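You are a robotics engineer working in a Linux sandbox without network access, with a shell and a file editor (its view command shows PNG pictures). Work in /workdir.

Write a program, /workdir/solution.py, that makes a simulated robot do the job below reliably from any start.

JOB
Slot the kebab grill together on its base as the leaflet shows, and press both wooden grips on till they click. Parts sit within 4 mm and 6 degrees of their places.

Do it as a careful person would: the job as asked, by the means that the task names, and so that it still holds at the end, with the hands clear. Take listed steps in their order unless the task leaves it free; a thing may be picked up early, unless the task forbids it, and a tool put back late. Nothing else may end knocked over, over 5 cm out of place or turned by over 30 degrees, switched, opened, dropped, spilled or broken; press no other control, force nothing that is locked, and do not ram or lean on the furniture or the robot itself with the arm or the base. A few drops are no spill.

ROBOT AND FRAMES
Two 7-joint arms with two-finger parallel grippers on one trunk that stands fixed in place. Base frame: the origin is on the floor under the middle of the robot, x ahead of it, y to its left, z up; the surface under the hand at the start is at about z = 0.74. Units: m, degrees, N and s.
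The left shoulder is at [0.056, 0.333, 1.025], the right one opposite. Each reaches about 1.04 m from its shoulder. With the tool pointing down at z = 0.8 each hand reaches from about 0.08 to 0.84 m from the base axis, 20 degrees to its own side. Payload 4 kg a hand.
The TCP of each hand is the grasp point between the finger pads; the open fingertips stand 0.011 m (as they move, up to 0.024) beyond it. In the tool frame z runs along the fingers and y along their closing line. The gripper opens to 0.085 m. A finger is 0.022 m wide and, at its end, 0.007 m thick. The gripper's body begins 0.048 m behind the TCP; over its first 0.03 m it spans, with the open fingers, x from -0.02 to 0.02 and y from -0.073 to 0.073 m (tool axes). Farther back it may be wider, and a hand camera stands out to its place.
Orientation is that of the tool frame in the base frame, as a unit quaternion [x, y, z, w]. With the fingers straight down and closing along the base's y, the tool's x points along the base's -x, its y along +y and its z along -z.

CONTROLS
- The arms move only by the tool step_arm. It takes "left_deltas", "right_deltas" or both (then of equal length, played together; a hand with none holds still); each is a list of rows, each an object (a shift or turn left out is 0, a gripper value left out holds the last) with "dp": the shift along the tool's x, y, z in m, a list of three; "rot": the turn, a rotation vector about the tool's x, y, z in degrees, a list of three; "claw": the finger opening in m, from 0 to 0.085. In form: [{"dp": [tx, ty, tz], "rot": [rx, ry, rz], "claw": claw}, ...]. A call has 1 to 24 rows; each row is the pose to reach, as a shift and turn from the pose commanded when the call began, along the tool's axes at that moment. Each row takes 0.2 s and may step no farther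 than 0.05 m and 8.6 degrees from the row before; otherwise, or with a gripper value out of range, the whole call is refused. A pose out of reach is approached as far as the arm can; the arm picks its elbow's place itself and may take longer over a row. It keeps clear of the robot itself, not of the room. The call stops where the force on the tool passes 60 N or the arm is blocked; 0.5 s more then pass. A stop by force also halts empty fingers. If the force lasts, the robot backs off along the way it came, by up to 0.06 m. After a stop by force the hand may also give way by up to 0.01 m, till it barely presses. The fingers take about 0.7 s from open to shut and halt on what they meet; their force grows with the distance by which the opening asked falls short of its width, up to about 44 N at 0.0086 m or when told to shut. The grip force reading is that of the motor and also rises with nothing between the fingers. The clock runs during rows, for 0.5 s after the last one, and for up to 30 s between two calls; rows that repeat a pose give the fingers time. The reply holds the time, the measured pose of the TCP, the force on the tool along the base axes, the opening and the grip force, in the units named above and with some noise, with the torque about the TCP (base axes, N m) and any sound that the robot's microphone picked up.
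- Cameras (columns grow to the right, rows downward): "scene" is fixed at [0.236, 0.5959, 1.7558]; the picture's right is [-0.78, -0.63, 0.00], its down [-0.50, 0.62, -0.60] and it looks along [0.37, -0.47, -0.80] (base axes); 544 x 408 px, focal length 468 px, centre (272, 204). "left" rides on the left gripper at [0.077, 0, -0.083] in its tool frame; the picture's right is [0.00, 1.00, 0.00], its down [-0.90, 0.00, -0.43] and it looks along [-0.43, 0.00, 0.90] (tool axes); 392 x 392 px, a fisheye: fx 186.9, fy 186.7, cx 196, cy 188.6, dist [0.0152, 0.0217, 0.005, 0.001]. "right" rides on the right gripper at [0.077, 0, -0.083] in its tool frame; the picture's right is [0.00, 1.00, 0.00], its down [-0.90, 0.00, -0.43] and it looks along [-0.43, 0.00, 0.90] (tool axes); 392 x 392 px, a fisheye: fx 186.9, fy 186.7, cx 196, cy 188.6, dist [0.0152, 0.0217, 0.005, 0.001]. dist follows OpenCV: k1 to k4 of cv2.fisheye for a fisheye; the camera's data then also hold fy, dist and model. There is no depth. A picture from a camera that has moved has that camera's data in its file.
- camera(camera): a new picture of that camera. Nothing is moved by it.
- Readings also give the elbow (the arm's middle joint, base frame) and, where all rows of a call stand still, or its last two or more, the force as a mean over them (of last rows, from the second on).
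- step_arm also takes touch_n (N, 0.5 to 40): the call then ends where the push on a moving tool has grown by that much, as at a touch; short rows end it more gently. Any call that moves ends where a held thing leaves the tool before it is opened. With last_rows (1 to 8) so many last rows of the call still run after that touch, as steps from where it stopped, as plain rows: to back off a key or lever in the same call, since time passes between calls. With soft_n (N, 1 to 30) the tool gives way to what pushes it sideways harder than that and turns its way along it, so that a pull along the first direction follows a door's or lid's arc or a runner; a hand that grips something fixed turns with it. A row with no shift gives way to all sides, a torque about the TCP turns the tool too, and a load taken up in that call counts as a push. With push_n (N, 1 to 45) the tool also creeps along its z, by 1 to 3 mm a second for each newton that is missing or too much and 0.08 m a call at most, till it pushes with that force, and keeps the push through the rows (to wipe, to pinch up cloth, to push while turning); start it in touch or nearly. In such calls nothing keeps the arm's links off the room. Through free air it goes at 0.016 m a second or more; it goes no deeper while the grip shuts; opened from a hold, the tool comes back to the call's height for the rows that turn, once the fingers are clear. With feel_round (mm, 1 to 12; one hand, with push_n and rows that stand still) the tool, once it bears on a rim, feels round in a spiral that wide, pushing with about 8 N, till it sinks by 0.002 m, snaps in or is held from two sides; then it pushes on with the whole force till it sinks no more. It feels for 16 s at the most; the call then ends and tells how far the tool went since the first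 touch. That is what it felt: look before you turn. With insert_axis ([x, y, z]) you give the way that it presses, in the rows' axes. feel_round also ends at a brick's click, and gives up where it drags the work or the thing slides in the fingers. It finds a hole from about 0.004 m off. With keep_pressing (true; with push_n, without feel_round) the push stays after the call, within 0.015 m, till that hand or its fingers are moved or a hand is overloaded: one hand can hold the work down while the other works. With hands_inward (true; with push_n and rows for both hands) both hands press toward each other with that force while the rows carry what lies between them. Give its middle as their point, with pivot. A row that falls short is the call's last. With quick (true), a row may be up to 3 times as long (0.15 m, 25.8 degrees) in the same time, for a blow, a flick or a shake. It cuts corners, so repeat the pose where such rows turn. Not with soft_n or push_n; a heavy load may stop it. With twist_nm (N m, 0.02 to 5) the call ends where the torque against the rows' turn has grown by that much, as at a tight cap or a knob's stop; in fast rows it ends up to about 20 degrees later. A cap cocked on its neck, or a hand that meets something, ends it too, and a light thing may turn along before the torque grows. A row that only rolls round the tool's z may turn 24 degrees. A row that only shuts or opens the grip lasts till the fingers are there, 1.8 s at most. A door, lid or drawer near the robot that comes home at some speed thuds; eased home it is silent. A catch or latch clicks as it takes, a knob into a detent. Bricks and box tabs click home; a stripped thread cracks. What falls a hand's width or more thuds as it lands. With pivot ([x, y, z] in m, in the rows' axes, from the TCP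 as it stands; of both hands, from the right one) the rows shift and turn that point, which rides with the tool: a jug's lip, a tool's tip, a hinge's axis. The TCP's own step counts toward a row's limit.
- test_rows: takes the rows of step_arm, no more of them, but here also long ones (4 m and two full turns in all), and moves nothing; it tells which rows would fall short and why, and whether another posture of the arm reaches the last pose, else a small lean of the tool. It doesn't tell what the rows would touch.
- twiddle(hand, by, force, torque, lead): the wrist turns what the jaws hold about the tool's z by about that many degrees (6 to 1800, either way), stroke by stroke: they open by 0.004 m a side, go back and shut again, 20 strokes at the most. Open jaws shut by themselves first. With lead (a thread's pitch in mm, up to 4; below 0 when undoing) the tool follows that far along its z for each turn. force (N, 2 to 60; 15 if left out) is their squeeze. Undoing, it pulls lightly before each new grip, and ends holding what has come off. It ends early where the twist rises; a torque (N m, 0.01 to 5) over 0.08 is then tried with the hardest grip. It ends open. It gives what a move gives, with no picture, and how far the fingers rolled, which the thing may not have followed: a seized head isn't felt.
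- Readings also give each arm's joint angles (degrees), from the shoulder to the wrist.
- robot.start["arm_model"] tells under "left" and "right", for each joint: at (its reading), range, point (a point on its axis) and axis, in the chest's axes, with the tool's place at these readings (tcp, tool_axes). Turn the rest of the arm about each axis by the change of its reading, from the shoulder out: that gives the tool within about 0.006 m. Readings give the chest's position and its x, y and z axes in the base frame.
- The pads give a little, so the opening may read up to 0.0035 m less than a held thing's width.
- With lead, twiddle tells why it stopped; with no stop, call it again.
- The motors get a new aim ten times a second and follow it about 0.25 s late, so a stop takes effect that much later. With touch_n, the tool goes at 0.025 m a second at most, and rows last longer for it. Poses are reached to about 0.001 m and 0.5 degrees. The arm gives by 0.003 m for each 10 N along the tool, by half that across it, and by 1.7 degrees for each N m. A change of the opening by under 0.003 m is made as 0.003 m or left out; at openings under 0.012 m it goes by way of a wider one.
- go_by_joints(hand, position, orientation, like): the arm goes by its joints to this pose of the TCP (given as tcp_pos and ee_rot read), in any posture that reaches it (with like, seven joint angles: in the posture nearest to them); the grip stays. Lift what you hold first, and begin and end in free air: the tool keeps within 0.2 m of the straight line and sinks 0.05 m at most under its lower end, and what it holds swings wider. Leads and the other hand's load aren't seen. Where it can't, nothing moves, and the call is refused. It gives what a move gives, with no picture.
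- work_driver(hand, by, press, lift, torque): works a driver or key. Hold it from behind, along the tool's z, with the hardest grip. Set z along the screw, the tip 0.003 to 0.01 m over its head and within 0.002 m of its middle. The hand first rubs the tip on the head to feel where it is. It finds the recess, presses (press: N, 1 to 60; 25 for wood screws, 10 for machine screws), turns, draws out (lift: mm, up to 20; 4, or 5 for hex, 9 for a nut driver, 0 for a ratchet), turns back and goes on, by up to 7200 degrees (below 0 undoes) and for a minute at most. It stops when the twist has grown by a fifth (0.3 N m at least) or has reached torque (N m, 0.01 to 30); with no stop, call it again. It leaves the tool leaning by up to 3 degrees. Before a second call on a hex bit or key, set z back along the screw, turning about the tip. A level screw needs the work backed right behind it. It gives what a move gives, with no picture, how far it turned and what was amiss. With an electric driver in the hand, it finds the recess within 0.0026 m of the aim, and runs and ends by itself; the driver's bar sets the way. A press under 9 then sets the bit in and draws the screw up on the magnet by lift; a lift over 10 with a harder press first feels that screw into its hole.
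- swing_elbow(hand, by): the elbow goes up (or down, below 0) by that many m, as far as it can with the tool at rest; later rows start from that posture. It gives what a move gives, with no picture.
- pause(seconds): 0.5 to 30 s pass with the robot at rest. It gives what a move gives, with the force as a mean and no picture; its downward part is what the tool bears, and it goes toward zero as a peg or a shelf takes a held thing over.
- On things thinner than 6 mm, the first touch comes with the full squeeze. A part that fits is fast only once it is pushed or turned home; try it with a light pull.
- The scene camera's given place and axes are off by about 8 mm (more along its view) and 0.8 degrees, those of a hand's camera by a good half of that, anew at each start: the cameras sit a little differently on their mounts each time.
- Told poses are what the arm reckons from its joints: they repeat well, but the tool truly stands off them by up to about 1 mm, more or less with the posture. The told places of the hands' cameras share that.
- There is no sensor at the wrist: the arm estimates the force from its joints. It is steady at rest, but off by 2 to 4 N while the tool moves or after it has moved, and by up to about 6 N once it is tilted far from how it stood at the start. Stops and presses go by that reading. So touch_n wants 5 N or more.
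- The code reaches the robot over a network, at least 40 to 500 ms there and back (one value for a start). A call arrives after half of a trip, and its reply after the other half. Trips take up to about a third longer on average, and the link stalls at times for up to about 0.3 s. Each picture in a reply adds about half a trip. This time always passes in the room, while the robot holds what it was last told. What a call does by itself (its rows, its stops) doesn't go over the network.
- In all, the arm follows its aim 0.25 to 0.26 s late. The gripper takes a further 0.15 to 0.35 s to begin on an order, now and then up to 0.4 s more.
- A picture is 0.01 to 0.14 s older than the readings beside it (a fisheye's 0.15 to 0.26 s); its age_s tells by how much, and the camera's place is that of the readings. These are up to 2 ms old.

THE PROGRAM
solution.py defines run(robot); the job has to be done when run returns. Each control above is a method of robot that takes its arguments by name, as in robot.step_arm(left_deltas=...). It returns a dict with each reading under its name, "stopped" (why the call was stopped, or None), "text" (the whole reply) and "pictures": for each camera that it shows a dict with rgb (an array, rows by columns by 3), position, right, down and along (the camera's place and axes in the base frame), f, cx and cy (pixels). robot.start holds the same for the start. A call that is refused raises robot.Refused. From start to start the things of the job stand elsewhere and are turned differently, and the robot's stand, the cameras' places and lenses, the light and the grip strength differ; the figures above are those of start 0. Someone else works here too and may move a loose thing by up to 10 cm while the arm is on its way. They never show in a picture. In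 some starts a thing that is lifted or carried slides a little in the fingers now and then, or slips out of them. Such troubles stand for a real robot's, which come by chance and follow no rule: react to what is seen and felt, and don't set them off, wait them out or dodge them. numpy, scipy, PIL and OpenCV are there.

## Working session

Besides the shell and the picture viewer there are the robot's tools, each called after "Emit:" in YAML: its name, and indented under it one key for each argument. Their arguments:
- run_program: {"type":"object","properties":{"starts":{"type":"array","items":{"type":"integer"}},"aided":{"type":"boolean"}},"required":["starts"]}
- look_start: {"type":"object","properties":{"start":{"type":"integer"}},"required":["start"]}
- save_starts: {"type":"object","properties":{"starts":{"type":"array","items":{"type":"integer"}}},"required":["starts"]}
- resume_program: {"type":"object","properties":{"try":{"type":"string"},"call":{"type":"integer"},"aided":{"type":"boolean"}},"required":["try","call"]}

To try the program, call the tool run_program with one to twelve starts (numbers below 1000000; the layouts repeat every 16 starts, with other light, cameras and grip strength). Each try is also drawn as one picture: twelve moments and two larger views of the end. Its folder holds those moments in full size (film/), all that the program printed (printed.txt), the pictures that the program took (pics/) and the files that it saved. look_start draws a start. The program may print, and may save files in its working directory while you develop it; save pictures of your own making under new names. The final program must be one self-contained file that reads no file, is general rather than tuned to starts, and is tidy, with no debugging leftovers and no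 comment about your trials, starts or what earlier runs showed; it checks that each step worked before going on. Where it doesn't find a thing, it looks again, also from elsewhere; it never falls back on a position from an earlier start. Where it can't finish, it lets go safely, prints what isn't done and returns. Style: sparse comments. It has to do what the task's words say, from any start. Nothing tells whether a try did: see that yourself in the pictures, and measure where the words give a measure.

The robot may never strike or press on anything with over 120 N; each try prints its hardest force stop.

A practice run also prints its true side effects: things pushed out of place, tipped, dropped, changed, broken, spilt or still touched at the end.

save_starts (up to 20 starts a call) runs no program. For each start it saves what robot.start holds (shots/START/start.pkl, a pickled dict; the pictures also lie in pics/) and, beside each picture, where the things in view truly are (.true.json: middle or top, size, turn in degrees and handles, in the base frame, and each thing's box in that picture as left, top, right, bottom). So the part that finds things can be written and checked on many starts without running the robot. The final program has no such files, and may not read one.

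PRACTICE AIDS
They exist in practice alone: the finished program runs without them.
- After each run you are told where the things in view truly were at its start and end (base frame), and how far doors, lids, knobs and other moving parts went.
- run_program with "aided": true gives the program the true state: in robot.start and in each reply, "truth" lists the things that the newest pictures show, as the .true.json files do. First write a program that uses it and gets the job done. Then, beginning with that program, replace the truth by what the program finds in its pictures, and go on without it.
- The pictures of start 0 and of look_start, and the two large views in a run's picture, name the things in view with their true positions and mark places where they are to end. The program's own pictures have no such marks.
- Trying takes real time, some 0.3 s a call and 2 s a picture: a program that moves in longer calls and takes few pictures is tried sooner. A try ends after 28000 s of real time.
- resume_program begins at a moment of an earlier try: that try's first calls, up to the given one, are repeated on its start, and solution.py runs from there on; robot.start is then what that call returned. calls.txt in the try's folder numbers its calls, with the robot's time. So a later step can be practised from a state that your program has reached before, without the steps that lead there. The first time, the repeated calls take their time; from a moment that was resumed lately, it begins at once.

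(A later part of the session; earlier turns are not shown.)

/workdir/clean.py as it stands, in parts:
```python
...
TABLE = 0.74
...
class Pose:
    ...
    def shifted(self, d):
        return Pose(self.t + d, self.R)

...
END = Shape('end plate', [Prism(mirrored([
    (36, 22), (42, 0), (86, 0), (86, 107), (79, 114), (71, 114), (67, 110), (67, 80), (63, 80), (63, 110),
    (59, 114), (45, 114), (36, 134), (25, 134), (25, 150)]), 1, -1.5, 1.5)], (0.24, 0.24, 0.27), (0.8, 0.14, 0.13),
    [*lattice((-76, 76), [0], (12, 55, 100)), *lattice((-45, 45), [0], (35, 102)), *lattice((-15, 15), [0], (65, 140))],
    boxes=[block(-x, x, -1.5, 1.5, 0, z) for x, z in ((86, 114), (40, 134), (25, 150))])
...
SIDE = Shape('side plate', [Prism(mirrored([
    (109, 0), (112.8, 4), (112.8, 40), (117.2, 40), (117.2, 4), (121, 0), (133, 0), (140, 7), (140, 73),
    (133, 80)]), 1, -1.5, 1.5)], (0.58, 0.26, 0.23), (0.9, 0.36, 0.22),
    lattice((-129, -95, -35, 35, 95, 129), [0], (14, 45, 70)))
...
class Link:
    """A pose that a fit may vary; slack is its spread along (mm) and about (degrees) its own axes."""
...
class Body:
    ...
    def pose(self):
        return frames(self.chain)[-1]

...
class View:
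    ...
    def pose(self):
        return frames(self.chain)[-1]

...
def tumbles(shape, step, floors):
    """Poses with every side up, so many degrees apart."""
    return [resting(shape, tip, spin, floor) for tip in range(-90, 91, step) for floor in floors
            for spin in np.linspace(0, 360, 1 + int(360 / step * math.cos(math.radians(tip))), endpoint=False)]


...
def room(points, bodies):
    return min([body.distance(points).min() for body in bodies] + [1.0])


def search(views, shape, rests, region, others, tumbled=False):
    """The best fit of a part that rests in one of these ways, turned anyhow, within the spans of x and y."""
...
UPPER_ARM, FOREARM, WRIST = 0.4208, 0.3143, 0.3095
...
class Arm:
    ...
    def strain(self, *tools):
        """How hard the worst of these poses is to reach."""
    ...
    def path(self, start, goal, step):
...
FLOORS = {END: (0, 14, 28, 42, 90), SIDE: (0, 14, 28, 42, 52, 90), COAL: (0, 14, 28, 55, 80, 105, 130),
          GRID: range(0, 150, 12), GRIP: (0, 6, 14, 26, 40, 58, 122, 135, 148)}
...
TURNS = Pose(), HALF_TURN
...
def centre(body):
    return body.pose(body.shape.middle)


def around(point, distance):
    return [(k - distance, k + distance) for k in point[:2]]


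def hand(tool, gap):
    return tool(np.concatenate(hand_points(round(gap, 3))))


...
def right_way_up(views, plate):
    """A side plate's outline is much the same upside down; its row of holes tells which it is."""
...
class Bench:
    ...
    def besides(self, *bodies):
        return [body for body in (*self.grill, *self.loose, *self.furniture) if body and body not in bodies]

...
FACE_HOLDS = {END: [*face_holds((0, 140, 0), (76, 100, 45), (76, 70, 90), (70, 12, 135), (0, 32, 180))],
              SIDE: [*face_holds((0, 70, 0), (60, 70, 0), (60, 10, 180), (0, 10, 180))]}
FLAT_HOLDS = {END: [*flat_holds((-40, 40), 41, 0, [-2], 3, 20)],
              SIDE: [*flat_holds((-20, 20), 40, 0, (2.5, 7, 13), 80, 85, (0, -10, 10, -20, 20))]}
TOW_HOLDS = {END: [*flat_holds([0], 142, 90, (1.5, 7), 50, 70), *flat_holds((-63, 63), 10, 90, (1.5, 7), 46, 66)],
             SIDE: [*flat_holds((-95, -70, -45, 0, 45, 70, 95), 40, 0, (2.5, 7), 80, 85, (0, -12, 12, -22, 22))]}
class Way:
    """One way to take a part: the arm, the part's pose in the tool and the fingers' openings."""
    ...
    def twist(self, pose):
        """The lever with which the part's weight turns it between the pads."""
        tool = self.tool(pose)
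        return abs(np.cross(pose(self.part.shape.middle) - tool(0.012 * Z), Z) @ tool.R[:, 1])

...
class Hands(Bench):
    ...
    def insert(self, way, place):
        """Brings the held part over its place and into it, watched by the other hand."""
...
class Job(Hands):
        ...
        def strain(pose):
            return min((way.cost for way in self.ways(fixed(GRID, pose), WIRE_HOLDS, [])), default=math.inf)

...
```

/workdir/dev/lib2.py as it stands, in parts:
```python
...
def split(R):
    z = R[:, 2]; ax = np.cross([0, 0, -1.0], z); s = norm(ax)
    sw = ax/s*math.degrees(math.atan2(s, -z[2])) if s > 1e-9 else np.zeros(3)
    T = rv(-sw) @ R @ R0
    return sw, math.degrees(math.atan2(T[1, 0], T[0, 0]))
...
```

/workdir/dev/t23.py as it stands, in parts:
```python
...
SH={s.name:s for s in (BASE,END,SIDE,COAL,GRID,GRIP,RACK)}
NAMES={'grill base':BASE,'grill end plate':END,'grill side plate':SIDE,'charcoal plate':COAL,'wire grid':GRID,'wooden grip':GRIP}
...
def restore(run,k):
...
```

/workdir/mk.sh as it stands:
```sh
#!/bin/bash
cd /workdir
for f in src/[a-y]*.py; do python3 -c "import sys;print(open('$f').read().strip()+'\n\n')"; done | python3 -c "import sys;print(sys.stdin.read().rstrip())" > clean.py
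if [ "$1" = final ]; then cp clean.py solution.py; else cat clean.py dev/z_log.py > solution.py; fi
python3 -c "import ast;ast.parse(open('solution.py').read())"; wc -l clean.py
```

View /workdir/v/m.png

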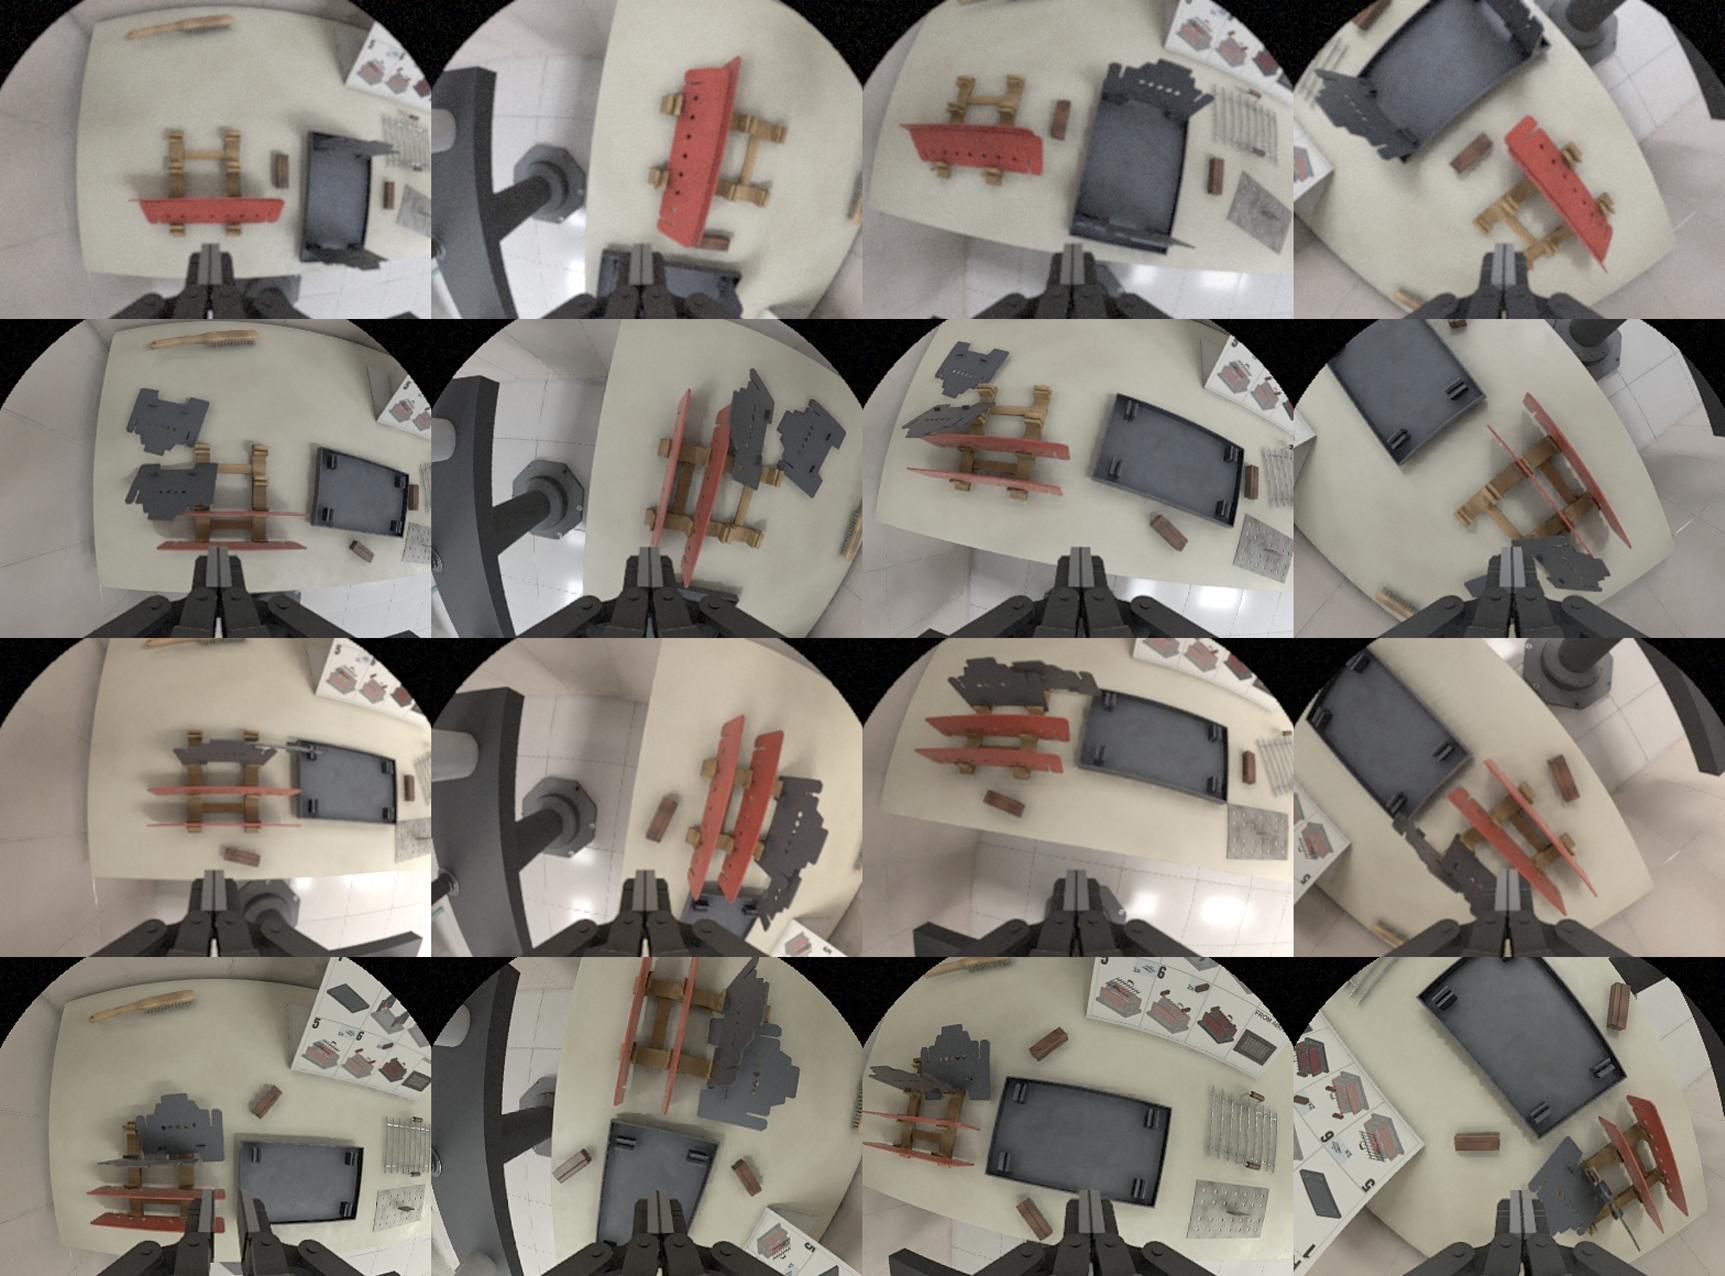

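```bash
cd /workdir; export OMP_NUM_THREADS=1; ./mk.sh; cat > dev/t38.py <<'EOF'
# why no holds: run tour_shot shape
import sys; sys.path.insert(0,'/workdir/dev')
from t23 import *
np.set_printoptions(legacy='1.25')
import os
def load(run,k,shape):
    j,S,view=restore(run,k); V=[view(d) for d in S[k:k+8]]
    f=f'/workdir/dev/case_{run}_{k}.pkl'
    T={tuple(t['centre']):t for d in S[k:k+8] for t in d['truth'] if t['name'] in NAMES}
    j.loose=[b for b in j.loose if not b.tumbled and any(norm(centre(b)-t['centre'])<0.008 for t in T.values())]
    if not os.path.exists(f):
        out=[]
        for t in T.values():
            sh=NAMES[t['name']]
            if sh in (END,SIDE) and all(norm(centre(b)-t['centre'])>0.01 for b in j.besides() if b.shape is sh):
                p=search(V,sh,tumbles(sh,12,FLOORS[sh]),around(t['centre'],0.02),j.besides(),True)
                if sh is SIDE: right_way_up(V,p)
                print('   found',sh.name,(centre(p)-t['centre'])*1e3,p.rating); out.append((sh.name,p.pose.t,p.pose.R))
        pickle.dump(out,open(f,'wb'))
    for n,t,R in pickle.load(open(f,'rb')): j.loose.append(Body(SH[n],Link(Pose(t,R)),tumbled=True))
    return j,[b for b in j.loose if b.tumbled]
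if __name__=='__main__':
  j,P=load(sys.argv[1],int(sys.argv[2]))  if 0 else load(sys.argv[1],int(sys.argv[2]),None)
  for p in P:
    print(p.shape.name,centre(p),p.pose.R.round(2).tolist())
    for h in FLAT_HOLDS[p.shape]+FACE_HOLDS[p.shape]+TOW_HOLDS[p.shape]:
      for turn in TURNS:
        tool=p.pose*turn*h.tool; s=min(a.strain(tool,tool.shifted(.025*Z)) for a in j.arms)
        H=hand(tool,h.opening); low=(H[:,2].min()-TABLE)*1e3; hit=[(b.shape.name[:4],round(room(H,[b])*1e3)) for b in j.besides(p) if room(H,[b])<.004]
        if tool.R[2,2]<0 and s<9 and low>-4 and len(hit)<2:
            print('  w%.0f'%(h.width*1e3),(turn*h.tool).t,tool.R[:,2].round(2),'head %.0f'%tool.yaw,'%.1f'%s,'low %.1f'%low,hit,'twist %.3f'%Way(0,j.arms[0],p,tool,h).twist(p.pose))
EOF
(python3 dev/t38.py 034_start10 54 > /tmp/o1; python3 dev/t38.py 034_start0 60 >> /tmp/o1) 2>&1 & (python3 dev/t38.py 034_start3 58 > /tmp/o2;  python3 dev/t38.py 034_start2 42 >> /tmp/o2) 2>&1; wait; cat /tmp/o1 /tmp/o2 | cut -c1-150 | awk '/^  w/ {n++; if (n>26) next} !/^  w/ {n=0} {print}'
```

```text
1772 clean.py
   found end plate [0.395 0.756 1.257] 0.8362235067437379
end plate [0.639 0.292 0.78 ] [[-0.06, -0.46, 0.89], [1.0, -0.0, 0.07], [-0.03, 0.89, 0.46]]
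  w3 [-0.04   0.027  0.041] [ 0.46  0.   -0.89] head 93 3.0 low 19.1 [('side', 0)] twist 0.035
  w3 [-0.048  0.029  0.041] [ 0.43  0.26 -0.87] head 100 1.4 low 19.8 [('side', 0)] twist 0.039
  w3 [-0.057  0.029  0.041] [ 0.37  0.5  -0.78] head 108 1.6 low 19.9 [('side', 0)] twist 0.045
  w3 [-0.04   0.027  0.041] [ 0.46  0.   -0.89] head -87 2.3 low 19.1 [('side', 0)] twist 0.035
  w3 [-0.048  0.029  0.041] [ 0.43  0.26 -0.87] head -80 0.0 low 19.8 [('side', 0)] twist 0.039
  w3 [-0.057  0.029  0.041] [ 0.37  0.5  -0.78] head -72 0.0 low 19.9 [('side', 0)] twist 0.045
  w3 [0.04  0.027 0.041] [ 0.46  0.   -0.89] head 93 1.0 low 16.8 [('side', 0)] twist 0.036
  w3 [0.057 0.029 0.041] [ 0.43 -0.5  -0.75] head 78 0.0 low 16.7 [('side', 0)] twist 0.046
  w3 [0.04  0.027 0.041] [ 0.46  0.   -0.89] head -87 1.0 low 16.8 [('side', 0)] twist 0.036
  w3 [0.032 0.029 0.041] [ 0.43  0.26 -0.87] head -80 0.0 low 17.5 [('side', 0)] twist 0.032
  w50 [0.    0.023 0.129] [ 0.84  0.03 -0.54] head -174 4.1 low 36.6 [('side', 0)] twist 0.048
  w50 [0.    0.012 0.135] [ 0.84  0.03 -0.54] head -174 4.7 low 29.7 [('rack', 1)] twist 0.058
  w50 [0.    0.02  0.142] [ 0.46  0.   -0.89] head 4 0.0 low 67.7 [] twist 0.056
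  w50 [0.    0.014 0.142] [ 0.46  0.   -0.89] head 4 0.1 low 62.8 [] twist 0.058
  w50 [-0.     0.022  0.148] [ 0.21 -0.02 -0.98] head 4 0.0 low 73.5 [] twist 0.057
  w50 [-0.     0.014  0.146] [ 0.21 -0.02 -0.98] head 4 0.0 low 65.1 [] twist 0.059
  w50 [0.    0.022 0.136] [ 0.67  0.02 -0.74] head 5 0.1 low 66.9 [] twist 0.052
  w50 [0.    0.014 0.138] [ 0.67  0.02 -0.74] head 5 0.1 low 60.6 [] twist 0.058
  w50 [-0.     0.023  0.155] [-0.05 -0.03 -1.  ] head 3 0.0 low 78.7 [] twist 0.060
  w50 [-0.     0.012  0.149] [-0.05 -0.03 -1.  ] head 3 0.0 low 66.0 [] twist 0.060
  w50 [0.    0.023 0.129] [ 0.84  0.03 -0.54] head 6 0.0 low 65.6 [] twist 0.048
  w50 [0.    0.012 0.135] [ 0.84  0.03 -0.54] head 6 0.0 low 58.7 [] twist 0.058
  w46 [-0.063  0.023  0.016] [ 0.21 -0.02 -0.98] head 4 0.0 low 14.5 [('rack', 0)] twist 0.060
  w46 [-0.063  0.014  0.014] [ 0.21 -0.02 -0.98] head 4 0.0 low 6.0 [('rack', 0)] twist 0.058
  w46 [-0.063  0.023  0.023] [-0.05 -0.03 -1.  ] head 3 0.0 low 19.6 [('rack', 0)] twist 0.057
  w46 [-0.063  0.012  0.017] [-0.05 -0.03 -1.  ] head 3 0.0 low 6.9 [('rack', 0)] twist 0.058
   found side plate [-2.05   2.288 -0.983] 0.7277777777777777
side plate [0.589 0.327 0.782] [[0.0, -0.78, 0.63], [1.0, 0.0, 0.0], [-0.0, 0.63, 0.78]]
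  w79 [0.02  0.004 0.041] [ 0.65 -0.   -0.76] head 90 0.0 low 3.6 [('side', 0)] twist 0.015
  w79 [ 0.02  -0.001  0.04 ] [ 0.65 -0.   -0.76] head 90 0.0 low 0.1 [('side', 0)] twist 0.015
  w76 [ 0.02  -0.002  0.039] [ 0.51 -0.   -0.86] head 90 0.4 low 5.1 [('side', 0)] twist 0.017
  w76 [ 0.02  -0.006  0.038] [ 0.51 -0.   -0.86] head 90 0.4 low 0.9 [('side', 0)] twist 0.017
  w80 [0.022 0.006 0.04 ] [ 0.75 -0.26 -0.61] head 78 0.0 low -2.1 [('side', 0)] twist 0.012
  w79 [0.021 0.004 0.041] [ 0.63 -0.26 -0.74] head 78 0.0 low 1.7 [('side', 0)] twist 0.014
  w79 [ 0.02  -0.001  0.04 ] [ 0.63 -0.26 -0.74] head 78 0.0 low -1.8 [('side', 0)] twist 0.013
  w76 [ 0.02  -0.002  0.039] [ 0.49 -0.24 -0.84] head 78 1.7 low 3.1 [('side', 0)] twist 0.015
  w76 [ 0.018 -0.006  0.038] [ 0.49 -0.24 -0.84] head 78 1.7 low -1.1 [('side', 0)] twist 0.014
  w79 [0.019 0.004 0.041] [ 0.63  0.25 -0.74] head 102 0.0 low 1.7 [('side', 0)] twist 0.016
  w79 [ 0.02  -0.001  0.04 ] [ 0.63  0.25 -0.74] head 102 0.0 low -1.8 [('side', 0)] twist 0.017
  w76 [ 0.02  -0.002  0.039] [ 0.49  0.24 -0.84] head 102 0.0 low 3.1 [('side', 0)] twist 0.019
  w76 [ 0.022 -0.006  0.038] [ 0.49  0.24 -0.84] head 102 0.0 low -1.1 [('side', 0)] twist 0.020
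  w80 [0.015 0.009 0.04 ] [ 0.67  0.5  -0.55] head 114 0.0 low -1.1 [('side', 0)] twist 0.013
  w80 [0.018 0.004 0.04 ] [ 0.67  0.5  -0.55] head 114 0.0 low -3.9 [('side', 0)] twist 0.015
  w79 [0.018 0.003 0.041] [ 0.55  0.49 -0.67] head 114 0.0 low -0.3 [('side', 0)] twist 0.017
  w79 [ 0.021 -0.002  0.04 ] [ 0.55  0.49 -0.67] head 114 0.0 low -3.8 [('side', 0)] twist 0.019
  w79 [0.02  0.004 0.041] [ 0.65 -0.   -0.76] head -90 0.0 low 3.6 [('side', 0)] twist 0.015
  w79 [ 0.02  -0.001  0.04 ] [ 0.65 -0.   -0.76] head -90 0.0 low 0.1 [('side', 0)] twist 0.015
  w76 [ 0.02  -0.002  0.039] [ 0.51 -0.   -0.86] head -90 0.4 low 5.1 [('side', 0)] twist 0.017
  w76 [ 0.02  -0.006  0.038] [ 0.51 -0.   -0.86] head -90 0.4 low 0.9 [('side', 0)] twist 0.017
  w79 [0.019 0.004 0.041] [ 0.63  0.25 -0.74] head -78 0.0 low 1.7 [('side', 0)] twist 0.016
  w79 [ 0.02  -0.001  0.04 ] [ 0.63  0.25 -0.74] head -78 0.0 low -1.8 [('side', 0)] twist 0.017
  w76 [ 0.02  -0.002  0.039] [ 0.49  0.24 -0.84] head -78 1.5 low 3.1 [('side', 0)] twist 0.019
  w76 [ 0.022 -0.006  0.038] [ 0.49  0.24 -0.84] head -78 1.5 low -1.1 [('side', 0)] twist 0.020
  w80 [0.022 0.006 0.04 ] [ 0.75 -0.26 -0.61] head -102 0.0 low -2.1 [('side', 0)] twist 0.012
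   found end plate [-0.643  1.745  0.496] 0.876750700280112
end plate [0.665 0.21  0.802] [[0.16, -0.56, -0.82], [0.98, -0.03, 0.22], [-0.15, -0.83, 0.54]]
  w3 [-0.076  0.     0.07 ] [ 0.65  0.61 -0.46] head -57 0.0 low 39.6 [('end ', 0)] twist 0.038
  w3 [-0.076  0.     0.07 ] [ 0.65  0.61 -0.46] head 123 0.3 low 39.6 [('end ', 0)] twist 0.038
  w3 [-0.076  0.     0.07 ] [ 0.43  0.84 -0.32] head -37 0.0 low 29.1 [('end ', 0)] twist 0.036
  w3 [-0.076  0.     0.07 ] [ 0.43  0.84 -0.32] head 143 0.3 low 29.5 [('end ', 0)] twist 0.036
  w3 [-0.076  0.     0.07 ] [ 0.16  0.98 -0.15] head 165 0.3 low 17.4 [('end ', 0)] twist 0.035
  w50 [-0.    -0.022  0.148] [-0.33 -0.09 -0.94] head -12 0.0 low 94.8 [] twist 0.052
  w50 [-0.    -0.014  0.146] [-0.33 -0.09 -0.94] head -12 0.0 low 86.7 [('side', 0)] twist 0.055
  w50 [-0.    -0.023  0.155] [-0.07 -0.14 -0.99] head -10 0.0 low 101.1 [] twist 0.055
  w50 [-0.    -0.012  0.149] [-0.07 -0.14 -0.99] head -10 0.0 low 88.5 [('side', 0)] twist 0.056
  w46 [ 0.063 -0.023  0.023] [-0.07 -0.14 -0.99] head -10 1.0 low 20.7 [('rack', 0)] twist 0.055
  w46 [ 0.063 -0.012  0.017] [-0.07 -0.14 -0.99] head -10 0.7 low 8.1 [('rack', 0)] twist 0.054
  w46 [-0.063 -0.023  0.023] [-0.07 -0.14 -0.99] head -10 0.8 low 39.2 [('end ', 0)] twist 0.055
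  w46 [-0.063 -0.012  0.017] [-0.07 -0.14 -0.99] head -10 0.6 low 26.6 [('end ', 0)] twist 0.054
   found end plate [ 1.634  0.08  -0.171] 0.8773006134969326
   found end plate [ 1.193 -0.061  0.691] 0.8950617283950617
end plate [0.666 0.41  0.797] [[0.03, -0.63, -0.78], [0.99, -0.06, 0.09], [-0.1, -0.77, 0.62]]
  w3 [0.076 0.    0.1  ] [ 0.77 -0.18 -0.61] head 84 0.1 low 32.3 [] twist 0.048
  w3 [0.076 0.    0.1  ] [ 0.77 -0.18 -0.61] head -96 0.0 low 32.3 [] twist 0.048
  w3 [0.076 0.    0.1  ] [ 0.69 -0.5  -0.52] head 68 0.0 low 32.3 [] twist 0.046
  w3 [0.076 0.    0.1  ] [ 0.69 -0.5  -0.52] head -112 1.4 low 32.3 [] twist 0.046
  w3 [0.076 0.    0.1  ] [ 0.53 -0.77 -0.37] head 48 0.0 low 21.1 [] twist 0.044
  w3 [0.076 0.    0.1  ] [ 0.3  -0.94 -0.17] head 25 0.0 low -3.7 [] twist 0.043
  w50 [-0.    -0.014  0.146] [-0.41 -0.08 -0.91] head -4 1.8 low 87.7 [('side', 4)] twist 0.051
  w50 [-0.    -0.023  0.155] [-0.16 -0.1  -0.98] head -3 0.0 low 101.9 [] twist 0.050
  w50 [-0.    -0.012  0.149] [-0.16 -0.1  -0.98] head -3 0.0 low 89.4 [] twist 0.052
  w46 [-0.063 -0.023  0.023] [-0.16 -0.1  -0.98] head -3 2.5 low 25.7 [] twist 0.053
  w46 [-0.063 -0.012  0.017] [-0.16 -0.1  -0.98] head -3 2.1 low 13.2 [] twist 0.051
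end plate [0.82  0.44  0.749] [[-0.31, -0.09, -0.95], [-0.95, 0.03, 0.3], [-0.0, 1.0, -0.09]]
  w3 [0.057 0.029 0.041] [ 0.23  0.45 -0.86] head -105 1.9 low 12.2 [] twist 0.051
  w3 [0.057 0.029 0.041] [ 0.23  0.45 -0.86] head 75 1.9 low 12.2 [] twist 0.051
  w50 [0.    0.02  0.142] [ 0.09 -0.03 -1.  ] head -18 0.0 low 4.8 [] twist 0.067
  w50 [0.    0.014 0.142] [ 0.09 -0.03 -1.  ] head -18 0.0 low -0.7 [] twist 0.067
  w50 [-0.     0.022  0.148] [ 0.33 -0.11 -0.94] head -18 0.0 low 4.5 [('end ', 4)] twist 0.070
  w50 [-0.     0.014  0.146] [ 0.33 -0.11 -0.94] head -18 0.0 low -3.6 [('end ', 3)] twist 0.067
  w50 [-0.     0.023  0.155] [ 0.55 -0.18 -0.82] head -18 0.0 low 3.8 [('end ', 0)] twist 0.075
  w50 [0.    0.02  0.142] [ 0.09 -0.03 -1.  ] head 162 1.5 low 4.8 [] twist 0.067
  w50 [0.    0.014 0.142] [ 0.09 -0.03 -1.  ] head 162 1.5 low -0.7 [] twist 0.067
  w50 [-0.     0.022  0.148] [ 0.33 -0.11 -0.94] head 162 0.7 low 4.5 [('end ', 0)] twist 0.070
  w50 [-0.     0.014  0.146] [ 0.33 -0.11 -0.94] head 162 0.7 low -3.6 [('end ', 0)] twist 0.067
  w50 [-0.     0.023  0.155] [ 0.55 -0.18 -0.82] head 162 0.0 low 3.8 [('end ', 0)] twist 0.075
  w46 [-0.063  0.023  0.023] [ 0.55 -0.18 -0.82] head -18 0.0 low 15.8 [] twist 0.056
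  w46 [-0.063  0.012  0.017] [ 0.55 -0.18 -0.82] head -18 0.5 low 5.4 [] twist 0.064
  w46 [-0.063  0.023  0.023] [ 0.55 -0.18 -0.82] head 162 0.3 low 15.8 [] twist 0.056
  w46 [-0.063  0.012  0.017] [ 0.55 -0.18 -0.82] head 162 0.9 low 5.4 [] twist 0.064
  w46 [0.063 0.023 0.016] [ 0.33 -0.11 -0.94] head -18 0.9 low 16.3 [] twist 0.061
  w46 [0.063 0.014 0.014] [ 0.33 -0.11 -0.94] head -18 1.1 low 8.2 [] twist 0.064
  w46 [0.063 0.023 0.023] [ 0.55 -0.18 -0.82] head -18 0.0 low 15.7 [] twist 0.056
  w46 [0.063 0.012 0.017] [ 0.55 -0.18 -0.82] head -18 0.0 low 5.4 [] twist 0.064
  w46 [0.063 0.023 0.016] [ 0.33 -0.11 -0.94] head 162 2.5 low 16.3 [] twist 0.061
  w46 [0.063 0.014 0.014] [ 0.33 -0.11 -0.94] head 162 2.7 low 8.2 [] twist 0.064
  w46 [0.063 0.023 0.023] [ 0.55 -0.18 -0.82] head 162 0.3 low 15.7 [] twist 0.056
  w46 [0.063 0.012 0.017] [ 0.55 -0.18 -0.82] head 162 0.4 low 5.4 [] twist 0.064
```

```bash
cd /workdir; grep -E "^ *(862.0|1005.5) +\*" runs/034_start2/log.txt | cut -c1-420; grep -E "^ *45[0-9]\.[0-9] +\*" runs/034_start7/log.txt | cut -c1-420; ls runs/034_start2/film; cat dev/res.py; grep -n "86[0-9]\.[0-9]" runs/034_start2/calls.txt | head
```

```text
 862.0      * left [0.5954 0.4394 0.9899] F [ 2.8  0.  -1.5] gap 0.0241 ['the left forearm leant on something, up to 51 N', 'hardest press of base, trunk or arm so far: 39 N', 'stops so far: 2', 'stopped in row 3 (left hand): the arm was blocked (forearm on something outside); the commanded pose is now the measured one'] [-34.  42.  -2.  70. -38.  84. -12.]
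 862.0      * SHORT left from [0.5897 0.4453 0.9843] to [0.6152 0.5347 0.97  ] [ 0.53 -0.77 -0.37] at [0.5954 0.4394 0.9899] [ 0.17 -0.64 -0.75] off 32.2 10 [-34.  42.  -2.  70. -38.  84. -12.] [-48.  54.   0.  73. -65.  88.   6.]
1005.5      * left [0.591  0.4465 0.9823] F [ 2.2 -0.2 -0.9] gap 0.0241 ['the left forearm leant on something, up to 41 N', 'hardest press of base, trunk or arm so far: 39 N', 'stops so far: 5', 'stopped in row 3 (left hand): the arm was blocked (forearm on something outside); the commanded pose is now the measured one'] [-33.  42.  -2.  70. -36.  84. -12.]
1005.5      * SHORT left from [0.5846 0.4527 0.9765] to [0.6153 0.535  0.97  ] [ 0.53 -0.77 -0.37] at [0.591  0.4465 0.9823] [ 0.16 -0.62 -0.77] off 33.8 10 [-33.  42.  -2.  70. -36.  84. -12.] [-48.  54.   0.  73. -65.  88.   6.]
 453.9      * left [ 0.4304 -0.0375  0.9706] F [-1.5 -1.1  1.2] gap 0.02 ['the left upper arm leant on something, up to 60 N', 'hardest press of base, trunk or arm so far: 57 N', 'stops so far: 1', 'stopped in row 6 (left hand): the arm was blocked; the commanded pose is now the measured one'] [-34.  90. -75. 117. -53.  17.  60.]
 453.9      * SHORT left from [ 0.4396 -0.0731  0.9713] to [0.4399 0.0269 0.9713] [-0. -1. -0.] at [ 0.4304 -0.0375  0.9706] [-0.03 -1.    0.01] off 1.7 11 [-34.  90. -75. 117. -53.  17.  60.] [ -1.  52.   0. 119. -89.  90.  81.]
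 454.9     * left [ 0.43   -0.038   0.9866] F [-0.1  0.8  0.8] gap 0.02 ['the left upper arm leant on something, up to 18 N', 'hardest press of base, trunk or arm so far: 57 N', 'stops so far: 2', 'stopped in row 2 (left hand): the arm was blocked; the commanded pose is now the measured one'] [-35.  88. -76. 117. -54.  16.  59.]
 454.9     * SHORT left from [ 0.4304 -0.0375  0.9706] to [ 0.4304 -0.0375  1.01  ] [-0.03 -1.    0.01] at [ 0.43   -0.038   0.9866] [-0.03 -1.    0.02] off 0.5 2 [-35.  88. -76. 117. -54.  16.  59.] [   9.   47.    0.  119.   83.  -89. -104.]
 456.4     * left [ 0.4264 -0.0345  0.9833] F [-1.2  1.6  1.2] gap 0.02 ['the left upper arm leant on something, up to 38 N', 'hardest press of base, trunk or arm so far: 57 N', 'stops so far: 3', 'stopped (left hand): the arm was blocked; the commanded pose is now the measured one'] [-35.  86. -74. 117. -53.  19.  56.]
 457.5     * left [ 0.4195 -0.0336  0.9828] F [0.9 1.5 1.5] gap 0.02 ['the left upper arm leant on something, up to 42 N', 'hardest press of base, trunk or arm so far: 57 N', 'stops so far: 4', 'stopped in row 3 (left hand): the arm was blocked; the commanded pose is now the measured one'] [-35.  85. -74. 118. -53.  20.  55.]
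 457.5     * SHORT left from [ 0.4264 -0.0345  0.9833] to [0.3  0.56 1.08] [ 0.  0. -1.] at [ 0.4195 -0.0336  0.9828] [-0.06 -1.   -0.01] off 93.7 21 [-35.  85. -74. 118. -53.  20.  55.] [-44.   3.   0.  97.   0.  80.  14.]
 458.9     * right [ 0.478  -0.0988  1.0584] F [ 1.2  0.  -0.3] gap 0.028 ['the left upper arm leant on something, up to 13 N', 'heard: thud', 'hardest press of base, trunk or arm so far: 57 N', 'stops so far: 4'] [ 27.  24.  -2.  74.   0.  82. -29.]
 459.9     * left [ 0.4187 -0.0332  1.0095] F [1.  1.1 1. ] gap 0.02 ['the left upper arm leant on something, up to 19 N', 'hardest press of base, trunk or arm so far: 57 N', 'stops so far: 4'] [-35.  81. -76. 118. -55.  20.  53.]
00_0s.png
01_52s.png
02_74s.png
03_146s.png
04_206s.png
05_286s.png
06_364s.png
07_494s.png
08_709s.png
09_862s.png
10_961s.png
11_1012s.png
# builds solution.py that restores the job's state from a shot of an earlier run (for resume_program)
import sys,pickle,os,numpy as np
run,k=sys.argv[1],int(sys.argv[2]); stop=sys.argv[3] if len(sys.argv)>3 else 'None'
spot=sys.argv[4]
os.system('cd /workdir && ./mk.sh')
S=pickle.load(open(f'/workdir/runs/{run}/shots.pkl','rb')); st=pickle.load(open('/workdir/shots/0/start.pkl','rb'))
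mounts={c:[np.array(x).tolist() for x in [d for d in S if d['cam']==c][-1]['mount']] for c in('left','right')}
lit=lambda B:[(n,t.tolist(),R.tolist()) for n,t,R in B]
model={a:{'point':[np.array(st['arm_model'][a]['point'][0]).tolist()]} for a in('left','right')}
open('/workdir/solution.py','a').write(f'''

_SH = {{s.name: s for s in (BASE, END, SIDE, COAL, GRID, GRIP, RACK)}}
_init2 = Job.__init__
def _restored(j, robot):
    robot.start.setdefault('arm_model', {model!r})
    _init2(j, robot)
    for a in j.arms: a.mount.renew(Pose(*{mounts!r}[a.name]))
    B = [fixed(_SH[n], Pose(t, R)) for n, t, R in {lit(S[k]['bodies'])!r}]
    j.base = B[0]; j.furniture = [b for b in B if b.shape is RACK]
    for b in B[1:]:
        if b.shape is RACK: continue
        home = [p for p in j.vacant(b.shape) if b.pose.near(j.base.pose * p, 0.006, 6)]
        j.enter(b.shape, home[0]) if home else j.loose.append(b)
    j.ground = cv2.convexHull(np.concatenate([Pose(t, R)(_SH[n].rim) for n, t, R in {lit(S[8]['bodies'])!r}])[:, :2].astype(np.float32))
    j.spot = np.array({spot})
    j.stands = [fixed(_SH[n], Pose(t, R)) for n, t, R in {lit(S[8]['bodies'][1:5])!r}]
Job.__init__ = _restored
_step2 = Job.step
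def _limited(j):
    if len(j.fitted) >= {stop}: raise SystemError('enough')
    _step2(j)
Job.step = _limited
''')
468:468 860.9 s go_by_joints
469:469 862.0 s step_arm
470:470 862.1 s camera
471:471 863.2 s step_arm
472:472 865.9 s go_by_joints
473:473 866.9 s step_arm
474:474 867.9 s step_arm
```

View /workdir/runs/034_start2/film.png

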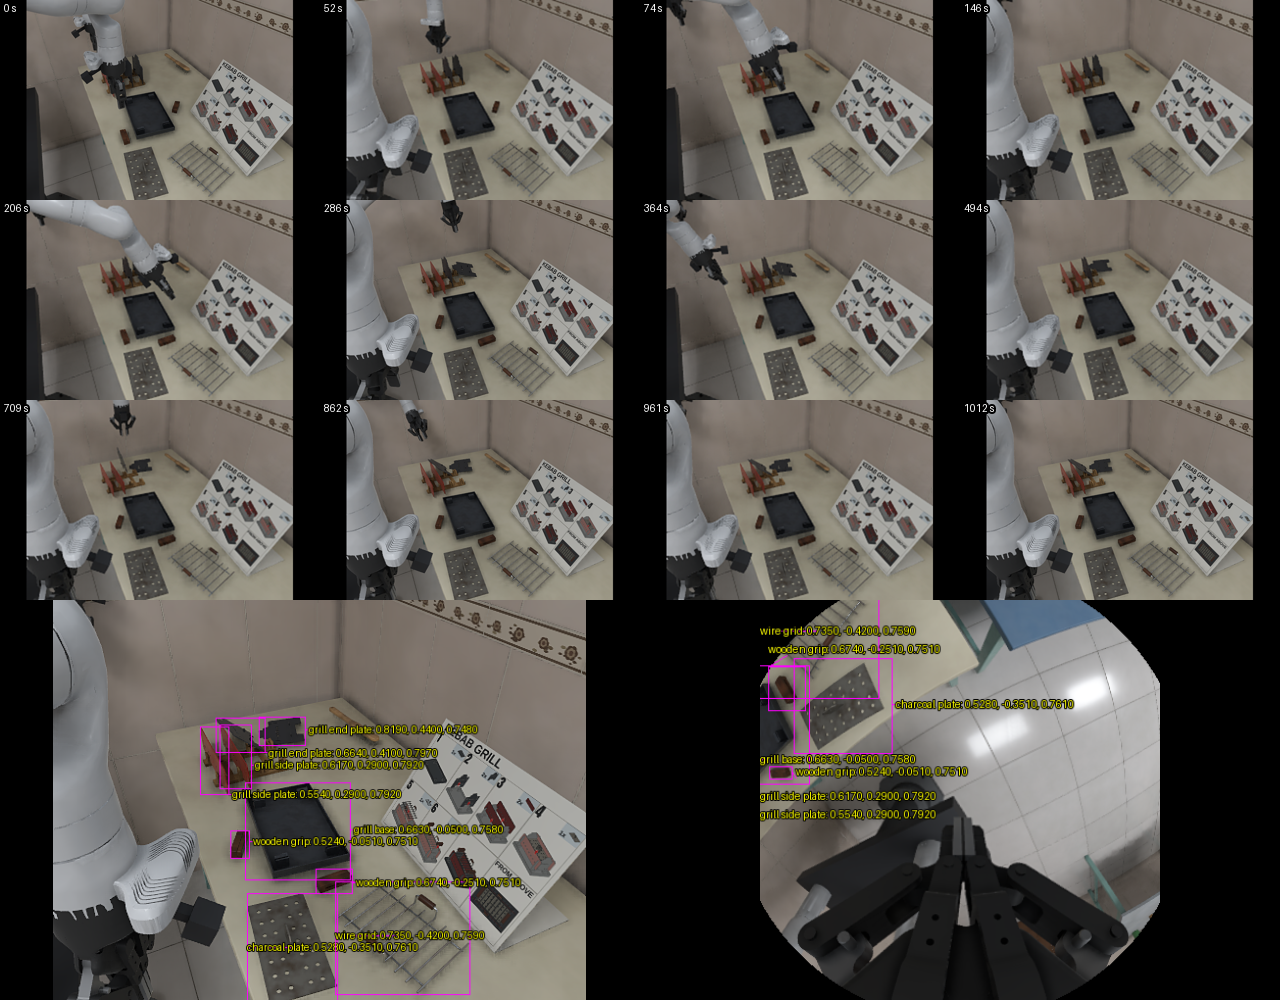

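```bash
cd /workdir; grep -l "leant" runs/*/log.txt; grep -h -o "'the [a-z ]* leant[^']*'" runs/*/log.txt | sed 's/, up to.*//' | sort | uniq -c; python3 - <<'EOF'
import pickle,json,glob,numpy as np
for s in range(16):
    st=pickle.load(open(f'shots/{s}/start.pkl','rb'))
    T={t['name']:t for f in glob.glob(f'shots/{s}/**/*.true.json',recursive=True) for t in (lambda d: d if isinstance(d,list) else d.get('things',[]))(json.load(open(f)))}
    print(s,st['left_tcp_pos'],st['right_tcp_pos'],st['pictures']['scene']['position'],[(k,v.get('centre')) for k,v in T.items() if 'side' in k or 'leaf' in k or 'brush' in k])
EOF
```

```text
runs/017_start31/log.txt
runs/034_start2/log.txt
runs/034_start7/log.txt
      8 'the left forearm leant on something
      7 'the left upper arm leant on something
      1 'the right forearm leant on something
0 [0.2909, 0.59, 0.9848] [0.5229, -0.1443, 1.0035] [0.236  0.5959 1.7558] [('grill side plate', [0.618, 0.34, 0.792])]
1 [0.4704, 0.2727, 1.0669] [0.4521, -0.0841, 1.0593] [ 0.2505 -1.0081  1.6685] [('grill side plate', [0.468, 0.39, 0.792])]
2 [0.513, 0.1793, 1.0171] [0.4859, -0.2431, 1.033] [ 0.3519 -0.8484  1.4726] [('grill side plate', [0.618, 0.29, 0.792])]
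3 [0.5145, 0.1749, 0.984] [0.5084, -0.1921, 1.0372] [ 0.1349 -0.6977  2.0172] [('grill side plate', [0.618, 0.29, 0.792])]
4 [0.4996, 0.2131, 0.9947] [0.4321, -0.1571, 1.0928] [-0.5025 -0.9688  1.9554] [('grill side plate', [0.468, 0.29, 0.792])]
5 [0.4678, 0.2771, 1.0297] [0.4503, -0.0888, 1.0477] [ 0.1258 -0.6929  1.4969] [('grill side plate', [0.518, 0.39, 0.792])]
6 [0.4542, 0.2985, 1.0718] [0.4559, -0.0608, 1.0175] [ 0.4735 -0.3796  1.6827] [('grill side plate', [0.618, 0.44, 0.792])]
7 [0.5092, 0.189, 1.0127] [0.4108, -0.207, 1.0788] [ 0.1048 -0.7915  1.5231] [('grill side plate', [0.468, 0.24, 0.792])]
8 [0.4728, 0.2682, 1.0382] [0.373, -0.0506, 1.0291] [ 0.4125 -0.6446  1.595 ] [('grill side plate', [0.518, 0.39, 0.792])]
9 [0.4142, 0.352, 1.0936] [0.3736, -0.0448, 1.0527] [0.2048 0.4448 2.1756] [('grill side plate', [0.518, 0.44, 0.792])]
10 [0.4658, 0.2807, 1.0484] [0.4504, -0.093, 1.0832] [ 0.2503 -0.7841  1.3809] [('grill side plate', [0.518, 0.34, 0.792])]
11 [0.4991, 0.2149, 0.9897] [0.4477, -0.1041, 1.0323] [0.2674 0.3661 2.1389] [('grill side plate', [0.568, 0.34, 0.792])]
12 [0.5057, 0.1982, 1.0249] [0.5103, -0.1894, 0.9867] [ 0.3041 -1.1456  1.5415] [('grill side plate', [0.518, 0.29, 0.792]), ('leaflet', [0.903, -0.289, 0.873])]
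13 [0.2898, 0.5913, 0.997] [0.5035, -0.2048, 1.0329] [-0.0249 -0.9846  2.2161] [('grill side plate', [0.618, 0.34, 0.792])]
14 [0.5371, 0.3148, 1.0094] [0.4541, -0.0739, 1.0245] [ 0.1412 -0.634   1.4071] [('grill side plate', [0.518, 0.39, 0.792])]
15 [0.4903, 0.3071, 1.0566] [0.4396, -0.1336, 1.089] [0.3571 0.1162 1.8078] [('grill side plate', [0.568, 0.34, 0.792])]
```

```bash
cd /workdir; cat > dev/t39.py <<'EOF'
import pickle,glob,numpy as np,sys
sys.path.insert(0,'/workdir')
from clean import *
np.set_printoptions(suppress=True,precision=2,linewidth=200)
for f in sorted(glob.glob('/workdir/runs/03[34]_start*/shots.pkl')):
    S=pickle.load(open(f,'rb')); ry=[t for n,t,R in S[8]['bodies'] if n=='rack'][0][1]
    out=[]
    for i,d in enumerate(S):
        s=d['state']; R=Rotation.from_quat(s['left_ee_rot']).as_matrix(); w=np.array(s['left_tcp_pos'])-WRIST*R[:,2]
        out.append((s['left_elbow'][1]-ry,w[1]-ry if abs(s['left_tcp_pos'][1]-.56)>.005 else 0,abs(s['left_joint angles'][2]),abs(s['right_joint angles'][2]),s['left_elbow'][2],s['right_elbow'][2]))
    out=np.array(out); print(f.split('/')[-2],'rack %.2f'%ry,'elbow, wrist beyond rack; |j3|',out.max(0)[:4],out.argmax(0)[:4],'low elbows',out.min(0)[4:])
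EOF
python3 dev/t39.py; grep -h "leant" runs/017_start31/log.txt | head -2 | cut -c1-300
```

```text
033_start32 rack 0.34 elbow, wrist beyond rack; |j3| [ 0.01  0.   38.5  28.2 ] [51 19 29 87] low elbows [1.17 1.19]
033_start33 rack 0.39 elbow, wrist beyond rack; |j3| [-0.03  0.   42.4  14.2 ] [32 32 38 64] low elbows [1.27 1.26]
033_start34 rack 0.29 elbow, wrist beyond rack; |j3| [ 0.13  0.16 26.3  25.8 ] [23 23 24 63] low elbows [1.22 1.18]
033_start35 rack 0.29 elbow, wrist beyond rack; |j3| [ 0.15  0.18 36.1  24.7 ] [38 38 31 67] low elbows [1.2  1.19]
033_start36 rack 0.29 elbow, wrist beyond rack; |j3| [ 0.06  0.01 39.3  30.3 ] [41 42 22 74] low elbows [1.25 1.26]
033_start37 rack 0.39 elbow, wrist beyond rack; |j3| [-0.03  0.   31.5  19.4 ] [33 32 82 50] low elbows [1.22 1.26]
033_start38 rack 0.44 elbow, wrist beyond rack; |j3| [-0.01  0.02 37.9  17.3 ] [96 96 36 89] low elbows [1.22 1.18]
033_start39 rack 0.24 elbow, wrist beyond rack; |j3| [ 0.11  0.08 14.9  35.2 ] [83 92 10 18] low elbows [1.18 1.25]
033_start40 rack 0.39 elbow, wrist beyond rack; |j3| [-0.01  0.03 26.7  19.9 ] [64 42 10 42] low elbows [1.25 1.18]
033_start41 rack 0.44 elbow, wrist beyond rack; |j3| [-0.03  0.04 40.1  89.4 ] [61 61 76 36] low elbows [1.21 0.93]
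033_start42 rack 0.34 elbow, wrist beyond rack; |j3| [ 0.04  0.1  42.7  26.7 ] [78 78 38 62] low elbows [1.21 1.2 ]
033_start43 rack 0.34 elbow, wrist beyond rack; |j3| [ 0.05  0.1  47.2  22.2 ] [78 78 28 78] low elbows [1.19 1.25]
034_start0 rack 0.34 elbow, wrist beyond rack; |j3| [ 0.1  0.  53.2 32.1] [39 47 39 43] low elbows [1.13 1.2 ]
034_start1 rack 0.39 elbow, wrist beyond rack; |j3| [ 0.14  0.   90.4  41.7 ] [20 44 20 56] low elbows [0.95 1.18]
034_start10 rack 0.34 elbow, wrist beyond rack; |j3| [ 0.14  0.03 37.5   8.6 ] [19 19 19  0] low elbows [1.28 1.31]
034_start11 rack 0.34 elbow, wrist beyond rack; |j3| [ 0.1   0.14 37.7   9.3 ] [85 85 46 26] low elbows [1.19 1.26]
034_start13 rack 0.34 elbow, wrist beyond rack; |j3| [ 0.19  0.21 97.1  31.3 ] [27 36 27 65] low elbows [0.91 1.29]
034_start2 rack 0.29 elbow, wrist beyond rack; |j3| [0.12 0.19 8.4  7.5 ] [37 37 55 36] low elbows [1.18 1.2 ]
034_start3 rack 0.29 elbow, wrist beyond rack; |j3| [ 0.13  0.16 13.2   8.  ] [14 14 14 32] low elbows [1.2  1.25]
034_start4 rack 0.29 elbow, wrist beyond rack; |j3| [ 0.23  0.19 66.3  21.1 ] [36 35 36 42] low elbows [1.1  1.31]
034_start5 rack 0.39 elbow, wrist beyond rack; |j3| [ 0.09  0.   51.9  11.4 ] [20 36 20 54] low elbows [1.16 1.33]
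034_start6 rack 0.44 elbow, wrist beyond rack; |j3| [ 0.04  0.06 43.1  21.7 ] [30 30 69 65] low elbows [1.22 1.26]
034_start7 rack 0.24 elbow, wrist beyond rack; |j3| [ 0.31  0.08 79.8  16.4 ] [28 58 28 74] low elbows [1.01 1.25]
034_start8 rack 0.39 elbow, wrist beyond rack; |j3| [ 0.14  0.   93.4  26.5 ] [28 62 28 30] low elbows [0.93 1.23]
 362.9     * right [ 0.2869 -0.0505  0.9961] F [ 1.8 -0.5 -0.8] gap 0.0 ['the right forearm leant on something, up to 9 N'] [ 18.  13. -55. 110.  31.  64. -26.]
```

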